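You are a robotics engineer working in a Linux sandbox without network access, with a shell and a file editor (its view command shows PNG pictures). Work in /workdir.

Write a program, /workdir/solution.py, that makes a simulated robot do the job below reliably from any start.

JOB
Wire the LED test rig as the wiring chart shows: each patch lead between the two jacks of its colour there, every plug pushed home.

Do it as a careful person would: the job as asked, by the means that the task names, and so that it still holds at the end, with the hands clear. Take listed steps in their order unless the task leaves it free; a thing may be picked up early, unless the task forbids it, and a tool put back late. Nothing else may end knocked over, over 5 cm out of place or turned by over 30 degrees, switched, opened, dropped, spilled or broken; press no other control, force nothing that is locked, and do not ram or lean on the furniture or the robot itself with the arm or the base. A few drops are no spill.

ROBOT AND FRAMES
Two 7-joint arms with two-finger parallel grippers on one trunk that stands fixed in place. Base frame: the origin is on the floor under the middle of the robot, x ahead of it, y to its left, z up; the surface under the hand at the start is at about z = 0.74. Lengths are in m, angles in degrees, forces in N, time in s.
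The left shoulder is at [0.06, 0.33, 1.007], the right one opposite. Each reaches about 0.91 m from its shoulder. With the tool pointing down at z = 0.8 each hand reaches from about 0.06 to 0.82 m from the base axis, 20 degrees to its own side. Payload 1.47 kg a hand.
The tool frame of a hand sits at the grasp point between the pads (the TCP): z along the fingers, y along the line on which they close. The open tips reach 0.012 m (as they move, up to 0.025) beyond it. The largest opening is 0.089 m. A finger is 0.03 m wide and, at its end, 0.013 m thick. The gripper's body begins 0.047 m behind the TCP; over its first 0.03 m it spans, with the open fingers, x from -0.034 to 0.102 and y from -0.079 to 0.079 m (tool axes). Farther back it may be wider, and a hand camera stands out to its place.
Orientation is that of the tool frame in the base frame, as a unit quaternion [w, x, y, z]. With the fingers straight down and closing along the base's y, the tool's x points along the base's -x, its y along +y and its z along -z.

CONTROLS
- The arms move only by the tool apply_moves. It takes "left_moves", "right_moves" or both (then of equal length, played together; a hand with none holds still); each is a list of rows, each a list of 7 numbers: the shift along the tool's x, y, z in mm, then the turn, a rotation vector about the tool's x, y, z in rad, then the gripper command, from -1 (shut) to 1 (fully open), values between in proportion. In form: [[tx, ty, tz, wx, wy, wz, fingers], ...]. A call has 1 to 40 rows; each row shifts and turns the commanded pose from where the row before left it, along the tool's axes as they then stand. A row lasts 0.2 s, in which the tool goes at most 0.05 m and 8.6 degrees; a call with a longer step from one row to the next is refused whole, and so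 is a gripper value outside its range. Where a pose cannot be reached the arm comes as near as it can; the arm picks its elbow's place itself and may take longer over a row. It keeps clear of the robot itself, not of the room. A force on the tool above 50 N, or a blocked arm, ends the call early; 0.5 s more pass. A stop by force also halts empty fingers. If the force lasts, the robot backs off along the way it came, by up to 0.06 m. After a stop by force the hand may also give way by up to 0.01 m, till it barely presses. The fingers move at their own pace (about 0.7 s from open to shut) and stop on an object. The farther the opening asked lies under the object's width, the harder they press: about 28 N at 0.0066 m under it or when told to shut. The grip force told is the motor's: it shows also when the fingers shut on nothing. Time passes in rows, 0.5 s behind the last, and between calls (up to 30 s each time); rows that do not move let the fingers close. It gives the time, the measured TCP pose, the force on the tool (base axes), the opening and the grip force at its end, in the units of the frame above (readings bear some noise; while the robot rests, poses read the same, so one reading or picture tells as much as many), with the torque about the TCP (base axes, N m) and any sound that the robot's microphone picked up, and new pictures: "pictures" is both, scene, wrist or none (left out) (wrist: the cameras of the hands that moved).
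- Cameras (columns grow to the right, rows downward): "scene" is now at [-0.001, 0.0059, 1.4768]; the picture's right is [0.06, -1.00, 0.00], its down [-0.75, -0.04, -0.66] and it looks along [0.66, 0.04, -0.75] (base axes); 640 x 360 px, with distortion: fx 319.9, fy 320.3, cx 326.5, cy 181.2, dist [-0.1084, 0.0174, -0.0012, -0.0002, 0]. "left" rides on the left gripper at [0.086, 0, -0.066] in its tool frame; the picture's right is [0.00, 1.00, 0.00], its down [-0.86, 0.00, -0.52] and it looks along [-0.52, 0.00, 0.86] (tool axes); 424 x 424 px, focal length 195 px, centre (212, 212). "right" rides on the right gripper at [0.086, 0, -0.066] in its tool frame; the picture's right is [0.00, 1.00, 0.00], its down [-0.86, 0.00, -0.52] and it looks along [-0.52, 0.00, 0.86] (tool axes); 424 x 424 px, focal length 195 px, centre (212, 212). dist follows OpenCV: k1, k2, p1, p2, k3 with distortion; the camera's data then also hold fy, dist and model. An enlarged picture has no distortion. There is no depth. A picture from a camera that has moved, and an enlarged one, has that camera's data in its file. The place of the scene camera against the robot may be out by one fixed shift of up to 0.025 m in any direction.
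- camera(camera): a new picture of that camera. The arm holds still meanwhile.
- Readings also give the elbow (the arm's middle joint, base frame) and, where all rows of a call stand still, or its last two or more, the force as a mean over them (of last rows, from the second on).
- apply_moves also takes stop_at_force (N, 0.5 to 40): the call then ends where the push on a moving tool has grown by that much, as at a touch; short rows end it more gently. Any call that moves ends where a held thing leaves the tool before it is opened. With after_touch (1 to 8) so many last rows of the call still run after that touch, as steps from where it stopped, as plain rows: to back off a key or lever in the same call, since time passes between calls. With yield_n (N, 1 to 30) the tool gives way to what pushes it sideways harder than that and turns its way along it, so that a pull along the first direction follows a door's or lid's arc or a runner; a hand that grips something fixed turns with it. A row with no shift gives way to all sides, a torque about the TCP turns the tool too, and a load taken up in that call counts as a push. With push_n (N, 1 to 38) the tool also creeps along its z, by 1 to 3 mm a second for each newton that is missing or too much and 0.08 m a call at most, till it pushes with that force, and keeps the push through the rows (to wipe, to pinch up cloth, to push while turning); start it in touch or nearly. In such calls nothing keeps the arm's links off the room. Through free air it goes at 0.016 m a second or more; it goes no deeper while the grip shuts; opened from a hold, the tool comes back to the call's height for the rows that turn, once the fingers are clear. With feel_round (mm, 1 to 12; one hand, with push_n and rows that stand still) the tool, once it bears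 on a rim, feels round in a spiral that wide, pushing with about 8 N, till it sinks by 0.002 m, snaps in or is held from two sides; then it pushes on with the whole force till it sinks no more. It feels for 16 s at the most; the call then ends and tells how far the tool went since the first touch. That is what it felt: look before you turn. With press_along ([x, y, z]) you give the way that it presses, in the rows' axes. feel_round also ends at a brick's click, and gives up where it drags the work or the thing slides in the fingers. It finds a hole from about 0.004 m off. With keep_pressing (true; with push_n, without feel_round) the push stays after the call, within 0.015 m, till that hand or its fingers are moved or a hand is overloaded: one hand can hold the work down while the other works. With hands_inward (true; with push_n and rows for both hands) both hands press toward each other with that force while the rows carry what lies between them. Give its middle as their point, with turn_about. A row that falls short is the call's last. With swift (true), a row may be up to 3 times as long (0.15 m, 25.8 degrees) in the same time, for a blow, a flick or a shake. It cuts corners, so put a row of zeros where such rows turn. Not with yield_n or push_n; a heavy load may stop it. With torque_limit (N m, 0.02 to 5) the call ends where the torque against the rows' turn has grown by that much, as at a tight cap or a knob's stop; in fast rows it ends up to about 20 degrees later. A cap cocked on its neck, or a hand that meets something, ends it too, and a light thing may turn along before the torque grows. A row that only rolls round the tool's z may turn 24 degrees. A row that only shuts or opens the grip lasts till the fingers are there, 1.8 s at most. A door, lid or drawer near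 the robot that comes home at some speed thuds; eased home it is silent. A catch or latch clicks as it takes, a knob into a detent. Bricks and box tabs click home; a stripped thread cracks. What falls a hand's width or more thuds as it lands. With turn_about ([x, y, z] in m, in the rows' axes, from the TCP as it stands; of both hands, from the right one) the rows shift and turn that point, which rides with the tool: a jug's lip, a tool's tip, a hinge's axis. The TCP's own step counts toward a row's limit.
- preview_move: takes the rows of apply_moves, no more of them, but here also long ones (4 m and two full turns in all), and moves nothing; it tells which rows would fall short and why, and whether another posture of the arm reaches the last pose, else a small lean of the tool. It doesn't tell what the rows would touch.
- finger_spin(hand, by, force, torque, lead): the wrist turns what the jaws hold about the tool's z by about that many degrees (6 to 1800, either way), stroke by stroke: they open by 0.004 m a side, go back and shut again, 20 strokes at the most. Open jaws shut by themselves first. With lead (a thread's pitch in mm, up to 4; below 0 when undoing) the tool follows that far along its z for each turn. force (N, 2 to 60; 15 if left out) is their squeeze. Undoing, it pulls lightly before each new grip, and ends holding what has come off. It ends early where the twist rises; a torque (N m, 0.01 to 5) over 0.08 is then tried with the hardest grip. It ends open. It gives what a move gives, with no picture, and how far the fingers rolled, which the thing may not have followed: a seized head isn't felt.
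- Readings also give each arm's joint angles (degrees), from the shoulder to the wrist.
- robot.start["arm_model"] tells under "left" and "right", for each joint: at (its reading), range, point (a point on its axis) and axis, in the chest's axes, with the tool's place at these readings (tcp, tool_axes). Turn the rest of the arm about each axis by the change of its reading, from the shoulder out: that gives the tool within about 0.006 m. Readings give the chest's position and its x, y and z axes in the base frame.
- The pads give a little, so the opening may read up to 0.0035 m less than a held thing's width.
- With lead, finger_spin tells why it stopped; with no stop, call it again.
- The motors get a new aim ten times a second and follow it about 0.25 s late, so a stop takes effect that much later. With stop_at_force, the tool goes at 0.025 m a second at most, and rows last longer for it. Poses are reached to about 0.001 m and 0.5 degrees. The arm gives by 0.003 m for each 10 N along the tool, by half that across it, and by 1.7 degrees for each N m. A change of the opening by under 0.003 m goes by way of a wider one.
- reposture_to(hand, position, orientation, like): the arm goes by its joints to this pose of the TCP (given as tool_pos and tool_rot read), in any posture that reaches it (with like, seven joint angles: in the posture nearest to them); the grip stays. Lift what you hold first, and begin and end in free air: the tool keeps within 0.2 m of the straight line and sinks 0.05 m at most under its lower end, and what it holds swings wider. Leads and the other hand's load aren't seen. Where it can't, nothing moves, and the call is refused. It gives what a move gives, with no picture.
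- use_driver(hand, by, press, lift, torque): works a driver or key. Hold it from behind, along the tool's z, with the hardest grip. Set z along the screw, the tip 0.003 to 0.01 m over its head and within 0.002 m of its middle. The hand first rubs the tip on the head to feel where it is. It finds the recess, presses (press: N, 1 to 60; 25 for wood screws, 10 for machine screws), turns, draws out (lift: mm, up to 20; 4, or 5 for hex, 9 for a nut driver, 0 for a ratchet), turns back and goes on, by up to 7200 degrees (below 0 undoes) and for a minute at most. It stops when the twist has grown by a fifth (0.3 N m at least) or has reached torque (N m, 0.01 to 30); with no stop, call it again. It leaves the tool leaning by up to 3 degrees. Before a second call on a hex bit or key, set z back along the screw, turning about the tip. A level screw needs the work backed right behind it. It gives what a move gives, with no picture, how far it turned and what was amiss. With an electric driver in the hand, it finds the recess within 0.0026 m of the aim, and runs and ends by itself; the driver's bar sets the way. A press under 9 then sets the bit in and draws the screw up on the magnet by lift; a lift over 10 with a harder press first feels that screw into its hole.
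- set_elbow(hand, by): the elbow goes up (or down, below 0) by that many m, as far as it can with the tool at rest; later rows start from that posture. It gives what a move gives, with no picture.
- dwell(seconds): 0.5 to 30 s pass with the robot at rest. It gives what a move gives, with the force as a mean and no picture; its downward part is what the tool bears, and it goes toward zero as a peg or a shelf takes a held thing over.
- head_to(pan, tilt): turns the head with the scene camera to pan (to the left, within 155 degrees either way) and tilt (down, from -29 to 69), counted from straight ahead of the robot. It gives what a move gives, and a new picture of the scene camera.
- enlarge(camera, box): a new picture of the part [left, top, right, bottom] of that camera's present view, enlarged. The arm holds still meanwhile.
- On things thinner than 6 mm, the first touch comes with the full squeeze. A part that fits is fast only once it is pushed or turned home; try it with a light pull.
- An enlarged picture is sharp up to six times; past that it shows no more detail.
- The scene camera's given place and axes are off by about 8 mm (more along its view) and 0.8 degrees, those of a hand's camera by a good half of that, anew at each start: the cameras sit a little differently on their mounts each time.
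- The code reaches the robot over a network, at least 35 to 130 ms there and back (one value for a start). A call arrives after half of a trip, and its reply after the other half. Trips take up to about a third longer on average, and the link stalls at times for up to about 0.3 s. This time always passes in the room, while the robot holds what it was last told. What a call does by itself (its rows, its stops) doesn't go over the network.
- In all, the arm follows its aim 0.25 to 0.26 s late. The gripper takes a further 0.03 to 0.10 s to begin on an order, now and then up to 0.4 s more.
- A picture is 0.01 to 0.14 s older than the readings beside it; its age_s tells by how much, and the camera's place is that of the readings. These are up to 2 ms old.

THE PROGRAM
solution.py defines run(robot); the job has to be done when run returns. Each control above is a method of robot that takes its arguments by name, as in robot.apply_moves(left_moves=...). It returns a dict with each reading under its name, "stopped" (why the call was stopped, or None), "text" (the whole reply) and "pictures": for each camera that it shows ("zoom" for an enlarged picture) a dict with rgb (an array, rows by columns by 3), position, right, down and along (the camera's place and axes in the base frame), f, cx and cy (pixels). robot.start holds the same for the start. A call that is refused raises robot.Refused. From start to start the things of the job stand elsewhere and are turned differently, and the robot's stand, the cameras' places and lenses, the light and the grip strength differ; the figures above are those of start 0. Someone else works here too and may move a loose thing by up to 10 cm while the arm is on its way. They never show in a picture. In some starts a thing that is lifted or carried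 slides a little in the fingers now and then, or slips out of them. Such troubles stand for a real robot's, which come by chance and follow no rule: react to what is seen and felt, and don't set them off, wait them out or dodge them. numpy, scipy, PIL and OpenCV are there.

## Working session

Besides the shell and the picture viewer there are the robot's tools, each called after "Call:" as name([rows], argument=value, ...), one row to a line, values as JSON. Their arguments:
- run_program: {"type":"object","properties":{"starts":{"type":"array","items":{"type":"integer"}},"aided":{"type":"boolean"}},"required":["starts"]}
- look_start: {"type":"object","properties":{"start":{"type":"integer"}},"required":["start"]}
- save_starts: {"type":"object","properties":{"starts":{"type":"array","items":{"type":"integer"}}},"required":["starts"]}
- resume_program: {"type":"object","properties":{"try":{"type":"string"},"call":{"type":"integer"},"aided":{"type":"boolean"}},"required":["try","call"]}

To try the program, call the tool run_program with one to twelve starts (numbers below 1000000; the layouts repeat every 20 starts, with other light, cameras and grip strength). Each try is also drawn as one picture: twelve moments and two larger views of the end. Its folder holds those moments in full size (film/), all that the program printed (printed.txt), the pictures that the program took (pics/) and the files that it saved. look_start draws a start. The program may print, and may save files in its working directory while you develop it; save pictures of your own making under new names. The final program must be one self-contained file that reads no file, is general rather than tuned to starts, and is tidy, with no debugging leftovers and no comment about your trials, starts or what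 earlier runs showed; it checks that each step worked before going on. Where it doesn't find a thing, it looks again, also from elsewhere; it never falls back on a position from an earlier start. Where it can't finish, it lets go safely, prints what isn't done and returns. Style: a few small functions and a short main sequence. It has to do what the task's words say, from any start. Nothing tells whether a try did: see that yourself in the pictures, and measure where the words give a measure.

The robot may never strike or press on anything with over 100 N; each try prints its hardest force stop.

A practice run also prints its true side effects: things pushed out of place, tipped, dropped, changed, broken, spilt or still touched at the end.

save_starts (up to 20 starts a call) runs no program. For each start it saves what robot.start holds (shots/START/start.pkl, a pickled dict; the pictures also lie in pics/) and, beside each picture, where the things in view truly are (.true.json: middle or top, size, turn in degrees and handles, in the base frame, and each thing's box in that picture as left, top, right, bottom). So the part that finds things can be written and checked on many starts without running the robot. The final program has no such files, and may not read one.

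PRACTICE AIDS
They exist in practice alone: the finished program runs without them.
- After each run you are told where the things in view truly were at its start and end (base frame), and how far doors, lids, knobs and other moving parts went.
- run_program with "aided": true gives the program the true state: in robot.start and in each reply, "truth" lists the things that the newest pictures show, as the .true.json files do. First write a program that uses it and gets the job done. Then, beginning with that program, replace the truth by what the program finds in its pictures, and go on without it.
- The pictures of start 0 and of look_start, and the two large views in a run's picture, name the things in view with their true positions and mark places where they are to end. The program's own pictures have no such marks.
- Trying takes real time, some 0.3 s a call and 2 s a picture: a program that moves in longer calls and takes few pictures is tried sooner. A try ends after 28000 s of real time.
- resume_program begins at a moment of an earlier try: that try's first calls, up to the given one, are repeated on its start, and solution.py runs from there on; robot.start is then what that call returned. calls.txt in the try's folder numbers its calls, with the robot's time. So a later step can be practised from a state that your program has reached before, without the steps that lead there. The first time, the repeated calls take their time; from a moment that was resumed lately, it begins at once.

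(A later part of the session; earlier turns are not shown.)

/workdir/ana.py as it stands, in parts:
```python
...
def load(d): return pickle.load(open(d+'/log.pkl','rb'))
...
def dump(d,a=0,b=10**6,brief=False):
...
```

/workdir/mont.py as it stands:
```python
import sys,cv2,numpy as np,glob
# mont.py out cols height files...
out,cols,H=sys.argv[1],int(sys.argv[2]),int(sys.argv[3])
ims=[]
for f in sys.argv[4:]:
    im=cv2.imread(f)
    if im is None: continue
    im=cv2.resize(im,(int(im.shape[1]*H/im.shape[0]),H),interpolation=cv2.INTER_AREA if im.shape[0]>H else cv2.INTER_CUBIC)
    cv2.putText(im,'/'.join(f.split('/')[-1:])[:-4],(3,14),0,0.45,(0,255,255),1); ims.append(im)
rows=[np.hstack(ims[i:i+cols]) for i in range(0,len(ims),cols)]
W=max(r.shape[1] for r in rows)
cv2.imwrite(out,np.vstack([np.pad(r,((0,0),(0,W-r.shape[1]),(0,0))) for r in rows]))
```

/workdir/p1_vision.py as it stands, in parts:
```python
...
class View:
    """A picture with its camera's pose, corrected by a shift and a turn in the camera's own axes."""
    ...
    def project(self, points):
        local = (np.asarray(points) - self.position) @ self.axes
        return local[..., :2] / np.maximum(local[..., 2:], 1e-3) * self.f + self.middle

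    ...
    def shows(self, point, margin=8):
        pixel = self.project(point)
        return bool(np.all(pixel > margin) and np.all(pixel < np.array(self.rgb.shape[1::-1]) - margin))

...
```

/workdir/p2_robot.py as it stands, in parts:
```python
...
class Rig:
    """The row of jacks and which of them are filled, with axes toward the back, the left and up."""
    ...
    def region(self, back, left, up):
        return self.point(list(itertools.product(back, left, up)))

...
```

```bash
cd /workdir && cat > hue2.py <<'E'
from inhand import *
import glob,os,pickle,json
np.set_printoptions(precision=2,suppress=True,linewidth=200)
def hsv_at(v,P,r=1):
    px=v.project(P)
    if not v.shows(P,4): return None
    x,y=np.rint(px).astype(int); c=np.median(v.rgb[y-r:y+r+1,x-r:x+r+1].reshape(-1,3),axis=0)
    return cv2.cvtColor((c[None,None]/255).astype(np.float32),cv2.COLOR_RGB2HSV)[0,0]
for d in sorted(glob.glob('runs/01[14]_start*')+glob.glob('runs/009*')):
    L=load(d); fix={}; 
    for e in L:
        if e[0]=='note' and e[1]=='learned': fix[e[2]['info'][0]]=e[2]['fix']; jacks=e[2]['jacks']
    for h in ('left','right'):
        vs=[(View(e[2]['pictures'][h],fix[h]),e[2].get('truth',[])) for e in L if e[0]=='camera' and e[1]['camera']==h][:6]
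        o={}
        for v,tr in vs:
            pts={'bluebox':(jacks[6]+jacks[7])/2,'orange':(jacks[4]+jacks[5])/2,'wood':(jacks[4]+jacks[5])/2+(-0.026,0,-0.036),'bench':jacks[3]+(-0.088,0.0,-0.047)}
            for k,P in pts.items():
                c=hsv_at(v,P,0 if k=='wood' else 1)
                if c is not None: o.setdefault(k,[]).append(c)
            for t in tr:
                if t['name'] in('blue banana plug','yellow banana plug'):
                    P=np.array(t['centre']); P[1]-=0.009*np.sign(P[1]-jacks[:,1].mean())
                    c=hsv_at(v,P)
                    if c is not None and c[1]>0.3: o.setdefault(t['name'][:4],[]).append(c)
        print(d[5:],h[0],' '.join(f"{k} {np.median(o[k],axis=0)[0]:.0f}/{np.median(o[k],axis=0)[1]:.2f}/{np.median(o[k],axis=0)[2]:.2f}" for k in ('blue','bluebox','yell','orange','wood','bench') if k in o))
E
python3 hue2.py
```

```text
009_start19 l blue 225/0.62/0.83 bluebox 215/0.44/0.88 yell 44/0.61/0.82 orange 26/0.67/0.95 wood 23/0.35/0.58 bench 227/0.14/0.75
009_start19 r blue 223/0.58/0.98 bluebox 216/0.42/0.72 yell 44/0.64/0.89 orange 24/0.68/0.94 wood 20/0.30/0.57 bench 237/0.10/0.79
009_start2 l blue 230/0.53/0.53 bluebox 218/0.35/0.67 yell 38/0.51/0.65 orange 22/0.64/0.78 wood 21/0.48/0.50 bench 294/0.07/0.61
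009_start2 r blue 224/0.67/0.65 bluebox 217/0.40/0.71 yell 45/0.63/0.85 orange 23/0.70/0.87 wood 19/0.38/0.51 bench 253/0.09/0.69
009_start7 l blue 224/0.62/1.00 bluebox 216/0.44/0.93 yell 44/0.62/0.92 orange 26/0.66/1.00 wood 21/0.35/0.54 bench 232/0.13/0.62
009_start7 r blue 222/0.55/0.92 bluebox 215/0.41/0.70 yell 47/0.59/0.94 orange 23/0.68/0.89 wood 20/0.27/0.55 bench 240/0.09/0.76
011_start1 l blue 223/0.62/0.86 bluebox 216/0.41/0.75 yell 43/0.73/0.84 orange 24/0.70/0.94 wood 20/0.38/0.58 bench 251/0.09/0.73
011_start1 r blue 224/0.56/0.96 bluebox 217/0.38/0.73 yell 48/0.60/1.00 orange 22/0.69/0.95 wood 19/0.37/0.60 bench 264/0.07/0.78
011_start11 l blue 223/0.65/0.73 bluebox 213/0.37/0.75 yell 44/0.59/0.96 orange 25/0.72/0.94 wood 22/0.40/0.54 bench 272/0.06/0.61
011_start11 r blue 224/0.57/0.91 bluebox 216/0.39/0.64 yell 47/0.56/0.97 orange 23/0.69/0.90 wood 21/0.37/0.55 bench 250/0.09/0.73
011_start2 l blue 225/0.60/0.67 bluebox 217/0.37/0.67 yell 44/0.57/0.89 orange 23/0.72/0.87 wood 20/0.44/0.51 bench 294/0.07/0.60
011_start2 r blue 224/0.62/0.84 bluebox 216/0.40/0.69 yell 46/0.57/0.97 orange 23/0.68/0.87 wood 19/0.36/0.51 bench 255/0.09/0.70
011_start4 l blue 226/0.61/0.73 bluebox 216/0.39/0.76 yell 41/0.76/0.87 orange 24/0.70/0.91 wood 20/0.43/0.57 bench 267/0.09/0.67
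011_start4 r blue 222/0.55/0.94 bluebox 215/0.39/0.66 yell 50/0.58/1.00 orange 24/0.67/0.92 wood 22/0.32/0.60 bench 237/0.09/0.77
011_start5 l blue 224/0.57/0.92 bluebox 215/0.43/0.90 yell 49/0.69/0.98 orange 25/0.69/0.95 wood 22/0.39/0.55 bench 233/0.12/0.75
011_start5 r blue 223/0.55/0.98 bluebox 215/0.40/0.71 yell 51/0.56/1.00 orange 23/0.67/0.92 wood 20/0.33/0.54 bench 238/0.08/0.77
011_start8 l blue 223/0.66/0.93 bluebox 216/0.41/0.87 yell 50/0.52/0.78 orange 25/0.67/0.96 wood 21/0.34/0.56 bench 239/0.10/0.68
011_start8 r blue 216/0.64/0.86 bluebox 213/0.58/0.91 yell 75/0.49/0.74 orange 31/0.51/0.78 wood 38/0.08/0.46 bench 211/0.37/0.93
014_start10 l blue 225/0.57/0.82 bluebox 217/0.41/0.75 yell 44/0.73/0.86 orange 24/0.70/0.89 wood 19/0.41/0.53 bench 248/0.10/0.65
014_start10 r blue 224/0.52/0.95 bluebox 215/0.37/0.71 yell 50/0.55/1.00 orange 23/0.70/0.95 wood 21/0.34/0.55 bench 276/0.05/0.74
014_start6 l blue 225/0.60/0.77 bluebox 215/0.42/0.82 yell 45/0.54/0.91 orange 25/0.66/0.92 wood 21/0.36/0.55 bench 237/0.10/0.72
014_start6 r blue 208/0.35/1.00 bluebox 214/0.33/0.99 yell 60/0.38/1.00 orange 32/0.58/1.00 wood 21/0.30/0.79 bench 221/0.07/1.00
014_start9 l blue 225/0.67/0.75 bluebox 215/0.44/0.77 yell 44/0.71/0.87 orange 25/0.69/0.91 wood 23/0.40/0.55 bench 235/0.12/0.69
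014_start9 r blue 223/0.56/0.89 bluebox 215/0.41/0.68 yell 44/0.66/0.93 orange 23/0.68/0.87 wood 19/0.35/0.52 bench 240/0.09/0.71
```

```bash
cd /workdir && python3 - <<'E'
import cv2,numpy as np,glob
ims=[]
for s in list(range(900,920))+list(range(20)):
    r=[]
    for c in ('left','scene','right'):
        im=cv2.imread(f'shots/{s}/pics/000_{c}.png')
        if c=='scene': im=im[:,140:500]
        r.append(cv2.resize(im,(104,104),interpolation=cv2.INTER_AREA))
    im=np.hstack(r+[np.zeros((104,6,3),np.uint8)]); cv2.putText(im,str(s),(2,12),0,0.4,(0,255,255),1); ims.append(im)
cv2.imwrite('viz/m.png',np.vstack([np.hstack(ims[i:i+5]) for i in range(0,40,5)]))
E
python3 mont.py viz/m2.png 4 380 runs/014_start6/pics/028_right.png runs/014_start6/pics/036_right.png $(ls runs/011_start8/pics/*_right.png | sed -n '3p;7p')
```

```text
(no output)
```

View /workdir/viz/m.png

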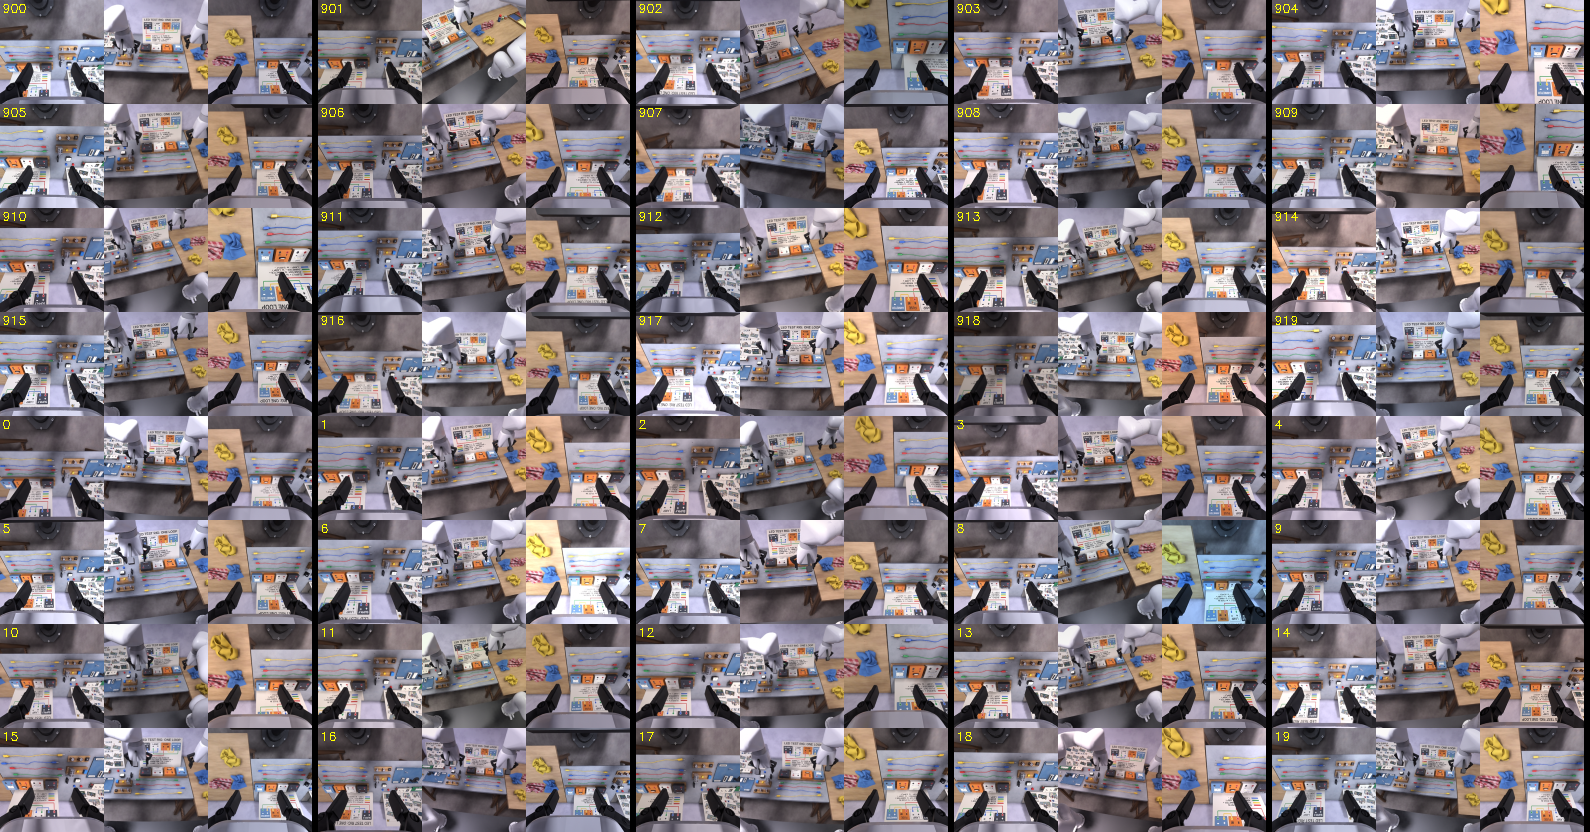

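View /workdir/viz/m2.png

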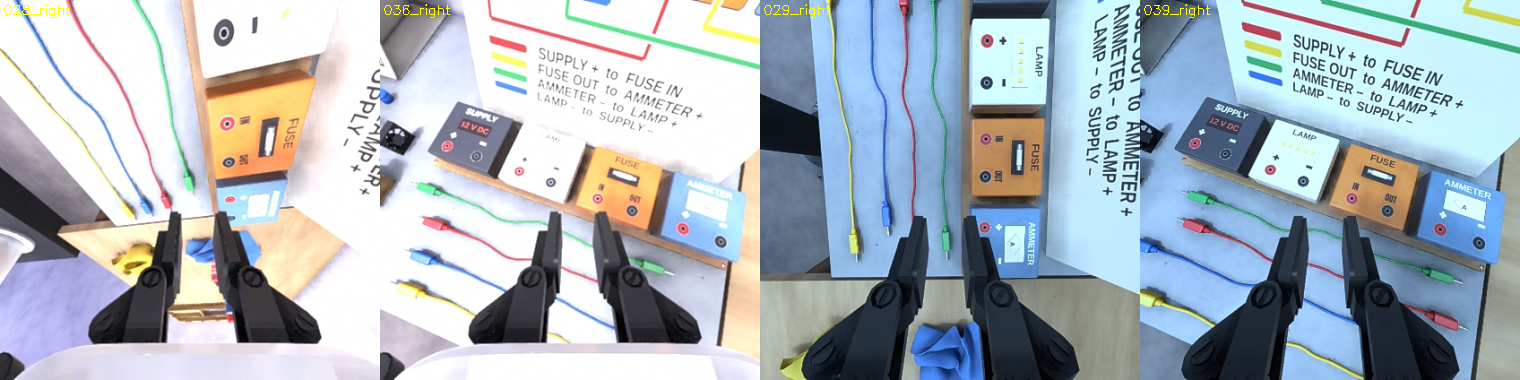

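```bash
cd /workdir && cat > hue3.py <<'E'
from inhand import *
import glob,os,pickle,json
np.set_printoptions(precision=2,suppress=True,linewidth=200)
for d,h in (('runs/011_start8','right'),('runs/011_start8','left'),('runs/014_start6','right'),('runs/014_start6','scene')):
    L=load(d)
    jacks=[e[2]['jacks'] for e in L if e[0]=='note' and e[1]=='learned'][0]; rig=Rig(jacks)
    P=rig.region(np.arange(-0.22,-0.04,0.003),np.arange(-0.24,0.24,0.003),(-0.047,))
    pics=[L[0][2]['pictures'][h]]+[list(e[2]['pictures'].values())[0] for e in L if e[0] in('camera','enlarge') and e[1]['camera']==h]
    print(d,h)
    for p in pics[:16]:
        v=View(p); px=np.rint(v.project(P)).astype(int); ok=np.all((px>=0)&(px<v.rgb.shape[1::-1]),axis=1); c=v.rgb[px[ok,1],px[ok,0]].astype(float)
        c=c[c.max(1)>70]
        a=v.rgb.reshape(-1,3).astype(float); a=a[(a.max(1)<250)&(a.min(1)>20)]
        if len(c)>20: print('  ',len(c),np.median(c,0),np.median(c/c[:,1:2],0),' all',np.median(a/a[:,1:2],0))
E
python3 hue3.py
```

```text
runs/011_start8 right
   9575 [125. 159. 197.] [0.78 1.   1.25]  all [0.83 1.   1.21]
   8178 [139. 177. 220.] [0.78 1.   1.24]  all [0.81 1.   1.22]
   8025 [146. 186. 230.] [0.78 1.   1.24]  all [0.82 1.   1.22]
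   6168 [153. 194. 239.] [0.78 1.   1.23]  all [0.83 1.   1.22]
   8171 [162. 207. 253.] [0.78 1.   1.21]  all [0.8  1.   1.23]
   5361 [139. 177. 219.] [0.78 1.   1.24]  all [0.81 1.   1.22]
   6640 [144. 184. 228.] [0.78 1.   1.25]  all [0.78 1.   1.24]
   1447 [143. 180. 220.] [0.78 1.   1.23]  all [0.78 1.   1.24]
   660 [129. 168. 203.] [0.78 1.   1.23]  all [0.78 1.   1.23]
   276 [122. 156. 193.] [0.78 1.   1.24]  all [0.79 1.   1.23]
   163 [115. 143. 174.] [0.78 1.   1.24]  all [0.77 1.   1.24]
   1430 [130. 165. 202.] [0.78 1.   1.24]  all [0.78 1.   1.24]
   664 [120. 155. 188.] [0.78 1.   1.24]  all [0.78 1.   1.23]
   282 [128. 163. 201.] [0.78 1.   1.23]  all [0.81 1.   0.98]
   324 [61.5 84.5 87. ] [0.78 1.   1.24]  all [0.77 1.   1.24]
runs/011_start8 left
   9517 [166. 166. 183.] [0.99 1.   1.11]  all [1.05 1.   1.1 ]
   7404 [197. 198. 218.] [0.99 1.   1.11]  all [1.02 1.   1.1 ]
   7597 [196. 198. 218.] [0.99 1.   1.11]  all [1.04 1.   1.1 ]
   5578 [123. 122. 139.] [0.99 1.   1.12]  all [1.04 1.   1.07]
   7035 [168. 168. 185.] [0.99 1.   1.11]  all [1.03 1.   1.09]
   4392 [154. 154. 169.] [1.  1.  1.1]  all [1.02 1.   1.1 ]
   6606 [152. 148. 162.] [1.  1.  1.1]  all [1.03 1.   1.08]
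   1388 [120. 118. 133.] [0.99 1.   1.13]  all [0.99 1.   1.13]
   695 [ 91.  98. 106.] [0.98 1.   1.14]  all [0.98 1.   1.14]
   262 [141.5 144.  162.5] [0.99 1.   1.13]  all [1.   1.   1.12]
   136 [ 95.  96. 107.] [1.   1.   1.12]  all [1.02 1.   1.06]
   2042 [ 98.  96. 112.] [0.99 1.   1.14]  all [0.99 1.   1.14]
   1071 [110. 107. 127.] [0.99 1.   1.15]  all [0.99 1.   1.15]
   536 [139. 139. 164.] [0.99 1.   1.15]  all [1.04 1.   1.13]
   207 [109. 108. 123.] [1.   1.   1.12]  all [1.03 1.   1.12]
runs/014_start6 right
   9600 [232. 236. 252.] [0.97 1.   1.06]  all [1.05 1.   1.1 ]
   8424 [232. 238. 254.] [0.97 1.   1.06]  all [1.03 1.   1.09]
   8141 [232. 237. 254.] [0.97 1.   1.06]  all [1.05 1.   1.08]
   6178 [254. 254. 255.] [1. 1. 1.]  all [1.04 1.   1.08]
   8249 [234. 240. 254.] [0.98 1.   1.05]  all [1.02 1.   1.09]
   6165 [226. 231. 253.] [0.98 1.   1.07]  all [1.02 1.   1.08]
   7364 [250. 253. 254.] [1. 1. 1.]  all [1.02 1.   1.09]
   1914 [206. 211. 233.] [0.97 1.   1.1 ]  all [0.98 1.   1.1 ]
   863 [217. 224. 244.] [0.97 1.   1.1 ]  all [0.97 1.   1.1 ]
   327 [84. 85. 92.] [0.98 1.   1.07]  all [0.99 1.   1.08]
   2362 [211. 215. 236.] [0.97 1.   1.1 ]  all [0.98 1.   1.1 ]
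   989 [190. 189. 211.] [0.97 1.   1.1 ]  all [0.97 1.   1.1 ]
   356 [86.  84.5 92. ] [1.   1.   1.09]  all [1.02 1.   1.08]
   2445 [213. 219. 241.] [0.97 1.   1.1 ]  all [0.98 1.   1.1 ]
   2426 [201. 207. 228.] [0.97 1.   1.1 ]  all [0.97 1.   1.1 ]
   869 [180. 186. 212.] [0.97 1.   1.11]  all [0.97 1.   1.11]
runs/014_start6 scene
   9531 [151. 149. 160.] [1.   1.   1.11]  all [1.04 1.   1.11]
   9595 [162. 162. 178.] [0.99 1.   1.11]  all [1.03 1.   1.1 ]
   4847 [158. 159. 174.] [0.99 1.   1.11]  all [1.04 1.   1.03]
   3953 [155. 155. 170.] [0.99 1.   1.1 ]  all [1.04 1.   1.02]
   9594 [160. 160. 177.] [0.99 1.   1.11]  all [1.02 1.   1.1 ]
   3958 [159. 159. 175.] [0.99 1.   1.11]  all [1.04 1.   1.02]
   9599 [163. 162. 179.] [0.99 1.   1.11]  all [1.02 1.   1.1 ]
   3965 [160. 159. 176.] [1.   1.   1.11]  all [1.04 1.   1.02]
   9599 [163. 162. 179.] [1.   1.   1.11]  all [1.02 1.   1.1 ]
   3966 [160. 160. 176.] [1.   1.   1.11]  all [1.04 1.   1.02]
   9598 [163. 163. 180.] [1.   1.   1.11]  all [1.01 1.   1.1 ]
   3966 [160. 160. 177.] [1.   1.   1.11]  all [1.04 1.   1.03]
   9599 [163. 164. 182.] [0.99 1.   1.11]  all [1.01 1.   1.1 ]
   3964 [160. 161. 177.] [1.   1.   1.11]  all [1.04 1.   1.03]
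   9599 [163. 164. 182.] [0.99 1.   1.11]  all [1.01 1.   1.1 ]
```

Call:
save_starts(starts=[920,921,922,923,924,925,926,927,928,929,930,931,932,933,934,935,936,937,938,939])

```text
shots/920: start.pkl, pics/000_scene.true.json, pics/000_right.true.json, pics/000_left.true.json
shots/921: start.pkl, pics/000_scene.true.json, pics/000_right.true.json, pics/000_left.true.json
shots/922: start.pkl, pics/000_scene.true.json, pics/000_right.true.json, pics/000_left.true.json
shots/923: start.pkl, pics/000_scene.true.json, pics/000_right.true.json, pics/000_left.true.json
shots/924: start.pkl, pics/000_scene.true.json, pics/000_right.true.json, pics/000_left.true.json
shots/925: start.pkl, pics/000_scene.true.json, pics/000_right.true.json, pics/000_left.true.json
shots/926: start.pkl, pics/000_scene.true.json, pics/000_right.true.json, pics/000_left.true.json
shots/927: start.pkl, pics/000_scene.true.json, pics/000_right.true.json, pics/000_left.true.json
shots/928: start.pkl, pics/000_scene.true.json, pics/000_right.true.json, pics/000_left.true.json
shots/929: start.pkl, pics/000_scene.true.json, pics/000_right.true.json, pics/000_left.true.json
shots/930: start.pkl, pics/000_scene.true.json, pics/000_right.true.json, pics/000_left.true.json
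shots/931: start.pkl, pics/000_scene.true.json, pics/000_right.true.json, pics/000_left.true.json
shots/932: start.pkl, pics/000_scene.true.json, pics/000_right.true.json, pics/000_left.true.json
shots/933: start.pkl, pics/000_scene.true.json, pics/000_right.true.json, pics/000_left.true.json
shots/934: start.pkl, pics/000_scene.true.json, pics/000_right.true.json, pics/000_left.true.json
shots/935: start.pkl, pics/000_scene.true.json, pics/000_right.true.json, pics/000_left.true.json
shots/936: start.pkl, pics/000_scene.true.json, pics/000_right.true.json, pics/000_left.true.json
shots/937: start.pkl, pics/000_scene.true.json, pics/000_right.true.json, pics/000_left.true.json
shots/938: start.pkl, pics/000_scene.true.json, pics/000_right.true.json, pics/000_left.true.json
shots/939: start.pkl, pics/000_scene.true.json, pics/000_right.true.json, pics/000_left.true.json
```

Call:
save_starts(starts=[940,941,942,943,944,945,946,947,948,949,950,951,952,953,954,955,956,957,958,959])

```text
shots/940: start.pkl, pics/000_scene.true.json, pics/000_right.true.json, pics/000_left.true.json
shots/941: start.pkl, pics/000_scene.true.json, pics/000_right.true.json, pics/000_left.true.json
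shots/942: start.pkl, pics/000_scene.true.json, pics/000_right.true.json, pics/000_left.true.json
shots/943: start.pkl, pics/000_scene.true.json, pics/000_right.true.json, pics/000_left.true.json
shots/944: start.pkl, pics/000_scene.true.json, pics/000_right.true.json, pics/000_left.true.json
shots/945: start.pkl, pics/000_scene.true.json, pics/000_right.true.json, pics/000_left.true.json
shots/946: start.pkl, pics/000_scene.true.json, pics/000_right.true.json, pics/000_left.true.json
shots/947: start.pkl, pics/000_scene.true.json, pics/000_right.true.json, pics/000_left.true.json
shots/948: start.pkl, pics/000_scene.true.json, pics/000_right.true.json, pics/000_left.true.json
shots/949: start.pkl, pics/000_scene.true.json, pics/000_right.true.json, pics/000_left.true.json
shots/950: start.pkl, pics/000_scene.true.json, pics/000_right.true.json, pics/000_left.true.json
shots/951: start.pkl, pics/000_scene.true.json, pics/000_right.true.json, pics/000_left.true.json
shots/952: start.pkl, pics/000_scene.true.json, pics/000_right.true.json, pics/000_left.true.json
shots/953: start.pkl, pics/000_scene.true.json, pics/000_right.true.json, pics/000_left.true.json
shots/954: start.pkl, pics/000_scene.true.json, pics/000_right.true.json, pics/000_left.true.json
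shots/955: start.pkl, pics/000_scene.true.json, pics/000_right.true.json, pics/000_left.true.json
shots/956: start.pkl, pics/000_scene.true.json, pics/000_right.true.json, pics/000_left.true.json
shots/957: start.pkl, pics/000_scene.true.json, pics/000_right.true.json, pics/000_left.true.json
shots/958: start.pkl, pics/000_scene.true.json, pics/000_right.true.json, pics/000_left.true.json
shots/959: start.pkl, pics/000_scene.true.json, pics/000_right.true.json, pics/000_left.true.json
```

Call:
save_starts(starts=[960,961,962,963,964,965,966,967,968,969,970,971,972,973,974,975,976,977,978,979])

```text
shots/960: start.pkl, pics/000_scene.true.json, pics/000_right.true.json, pics/000_left.true.json
shots/961: start.pkl, pics/000_scene.true.json, pics/000_right.true.json, pics/000_left.true.json
shots/962: start.pkl, pics/000_scene.true.json, pics/000_right.true.json, pics/000_left.true.json
shots/963: start.pkl, pics/000_scene.true.json, pics/000_right.true.json, pics/000_left.true.json
shots/964: start.pkl, pics/000_scene.true.json, pics/000_right.true.json, pics/000_left.true.json
shots/965: start.pkl, pics/000_scene.true.json, pics/000_right.true.json, pics/000_left.true.json
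shots/966: start.pkl, pics/000_scene.true.json, pics/000_right.true.json, pics/000_left.true.json
shots/967: start.pkl, pics/000_scene.true.json, pics/000_right.true.json, pics/000_left.true.json
shots/968: start.pkl, pics/000_scene.true.json, pics/000_right.true.json, pics/000_left.true.json
shots/969: start.pkl, pics/000_scene.true.json, pics/000_right.true.json, pics/000_left.true.json
shots/970: start.pkl, pics/000_scene.true.json, pics/000_right.true.json, pics/000_left.true.json
shots/971: start.pkl, pics/000_scene.true.json, pics/000_right.true.json, pics/000_left.true.json
shots/972: start.pkl, pics/000_scene.true.json, pics/000_right.true.json, pics/000_left.true.json
shots/973: start.pkl, pics/000_scene.true.json, pics/000_right.true.json, pics/000_left.true.json
shots/974: start.pkl, pics/000_scene.true.json, pics/000_right.true.json, pics/000_left.true.json
shots/975: start.pkl, pics/000_scene.true.json, pics/000_right.true.json, pics/000_left.true.json
shots/976: start.pkl, pics/000_scene.true.json, pics/000_right.true.json, pics/000_left.true.json
shots/977: start.pkl, pics/000_scene.true.json, pics/000_right.true.json, pics/000_left.true.json
shots/978: start.pkl, pics/000_scene.true.json, pics/000_right.true.json, pics/000_left.true.json
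shots/979: start.pkl, pics/000_scene.true.json, pics/000_right.true.json, pics/000_left.true.json
```

```bash
cd /workdir
cat > hue4.py <<'E'
from inhand import *
import glob,os,pickle,json
np.set_printoptions(precision=2,suppress=True,linewidth=200)
rows=[]
for s in list(range(20))+list(range(900,980)):
    st=pickle.load(open(f'shots/{s}/start.pkl','rb'))
    tr=sum([json.load(open(f'shots/{s}/pics/000_{c}.true.json')) if isinstance(json.load(open(f'shots/{s}/pics/000_{c}.true.json')),list) else json.load(open(f'shots/{s}/pics/000_{c}.true.json')).get('things',[]) for c in('scene','left','right')],[])
    leads=[t for t in tr if 'lead' in t['name']]
    key=[k for k in('centre','middle') if k in leads[0]][0]
    c0=np.mean([t[key] for t in leads],0)
    P=c0+np.array(list(itertools.product(np.arange(-0.07,0.07,0.004),np.arange(-0.2,0.2,0.004),(0,))))
    for h in('left','scene','right'):
        v=View(st['pictures'][h]); px=np.rint(v.project(P)).astype(int); ok=np.all((px>=0)&(px<v.rgb.shape[1::-1]),axis=1); c=v.rgb[px[ok,1],px[ok,0]].astype(float); c=c[(c.max(1)>60)&(c.max(1)<252)]
        a=v.rgb.reshape(-1,3).astype(float); mean=a.mean(); clip=(a.max(1)>250).mean(); a=a[(a.max(1)<250)&(a.min(1)>30)]
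        b=np.median(c/c[:,1:2],0) if len(c)>50 else np.full(3,np.nan); al=np.median(a/a[:,1:2],0)
        g=cv2.cvtColor(v.rgb,cv2.COLOR_RGB2GRAY).astype(np.float32); hp=np.abs(g-cv2.GaussianBlur(g,(0,0),1))
        rows.append((s,h,mean,clip,b[0],b[2],al[0],al[2],np.percentile(hp,30),np.percentile(hp,99)/mean))
pickle.dump(rows,open('viz/rows.pkl','wb'))
A=np.array([r[2:] for r in rows])
for k,n in enumerate(['mean','clip','benchR','benchB','allR','allB','grain','sharp']):
    o=np.argsort(np.nan_to_num(A[:,k],nan=np.nanmedian(A[:,k]))); print(n,np.nanpercentile(A[:,k],[5,50,95]),'low',[(rows[i][0],rows[i][1][0],round(A[i,k],2)) for i in o[:4]],'high',[(rows[i][0],rows[i][1][0],round(A[i,k],2)) for i in o[::-1][:6]])
print('all/bench',np.nanpercentile(A[:,4]/A[:,2],[0,5,50,95,100]),np.nanpercentile(A[:,5]/A[:,3],[0,5,50,95,100]))
E
python3 hue4.py | sed 's/np.float64//g'
```

```text
mean [110.14 127.88 147.9 ] low [(918, 'l', (94.54)), (906, 'l', (99.32)), (964, 's', (99.45)), (928, 'r', (103.08))] high [(6, 'r', (175.9)), (956, 's', (160.5)), (904, 'r', (160.45)), (914, 's', (160.35)), (917, 'r', (157.4)), (912, 's', (153.88))]
clip [0.   0.01 0.09] low [(0, 'l', (0.0)), (16, 'l', (0.0)), (901, 'l', (0.0)), (17, 'l', (0.0))] high [(6, 'r', (0.44)), (917, 'l', (0.19)), (979, 'l', (0.14)), (939, 'l', (0.14)), (954, 'r', (0.14)), (914, 's', (0.13))]
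benchR [0.96 0.99 1.05] low [(8, 'r', (0.78)), (941, 'r', (0.92)), (951, 'l', (0.92)), (902, 'r', (0.93))] high [(918, 'r', (1.14)), (955, 'l', (1.09)), (914, 'l', (1.08)), (944, 'r', (1.07)), (18, 's', (1.07)), (14, 'r', (1.07))]
benchB [1.06 1.11 1.15] low [(909, 's', (1.02)), (11, 's', (1.02)), (14, 'r', (1.04)), (931, 'r', (1.04))] high [(8, 'r', (1.26)), (975, 's', (1.17)), (907, 's', (1.17)), (935, 'r', (1.16)), (935, 's', (1.16)), (921, 's', (1.16))]
allR [1.   1.05 1.11] low [(8, 'r', (0.84)), (951, 'l', (0.96)), (926, 'l', (0.98)), (902, 'r', (0.98))] high [(918, 'r', (1.22)), (14, 'r', (1.16)), (943, 'r', (1.15)), (914, 'l', (1.15)), (901, 'r', (1.15)), (931, 'r', (1.14))]
allB [1.03 1.08 1.13] low [(918, 'r', (0.98)), (14, 'r', (0.99)), (901, 'r', (1.0)), (909, 's', (1.01))] high [(8, 'r', (1.2)), (975, 's', (1.16)), (951, 'l', (1.15)), (956, 's', (1.14)), (928, 's', (1.14)), (929, 's', (1.14))]
grain [0.39 0.44 0.51] low [(928, 'r', (0.36)), (914, 'r', (0.36)), (918, 'l', (0.37)), (953, 'l', (0.37))] high [(954, 'r', (0.57)), (914, 'l', (0.55)), (5, 's', (0.54)), (941, 'r', (0.53)), (914, 's', (0.53)), (919, 'l', (0.52))]
sharp [0.15 0.26 0.46] low [(938, 'r', (0.1)), (925, 'r', (0.1)), (928, 'r', (0.11)), (978, 'r', (0.12))] high [(906, 'l', (0.6)), (9, 'l', (0.57)), (901, 'r', (0.56)), (963, 'l', (0.55)), (14, 'r', (0.54)), (941, 'r', (0.53))]
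all/bench [1.03 1.03 1.05 1.08 1.09] [0.93 0.95 0.98 1.   1.01]/workdir/hue4.py:15: RuntimeWarning: divide by zero encountered in divide
  b=np.median(c/c[:,1:2],0) if len(c)>50 else np.full(3,np.nan); al=np.median(a/a[:,1:2],0)
/workdir/hue4.py:15: RuntimeWarning: invalid value encountered in divide
  b=np.median(c/c[:,1:2],0) if len(c)>50 else np.full(3,np.nan); al=np.median(a/a[:,1:2],0)
```

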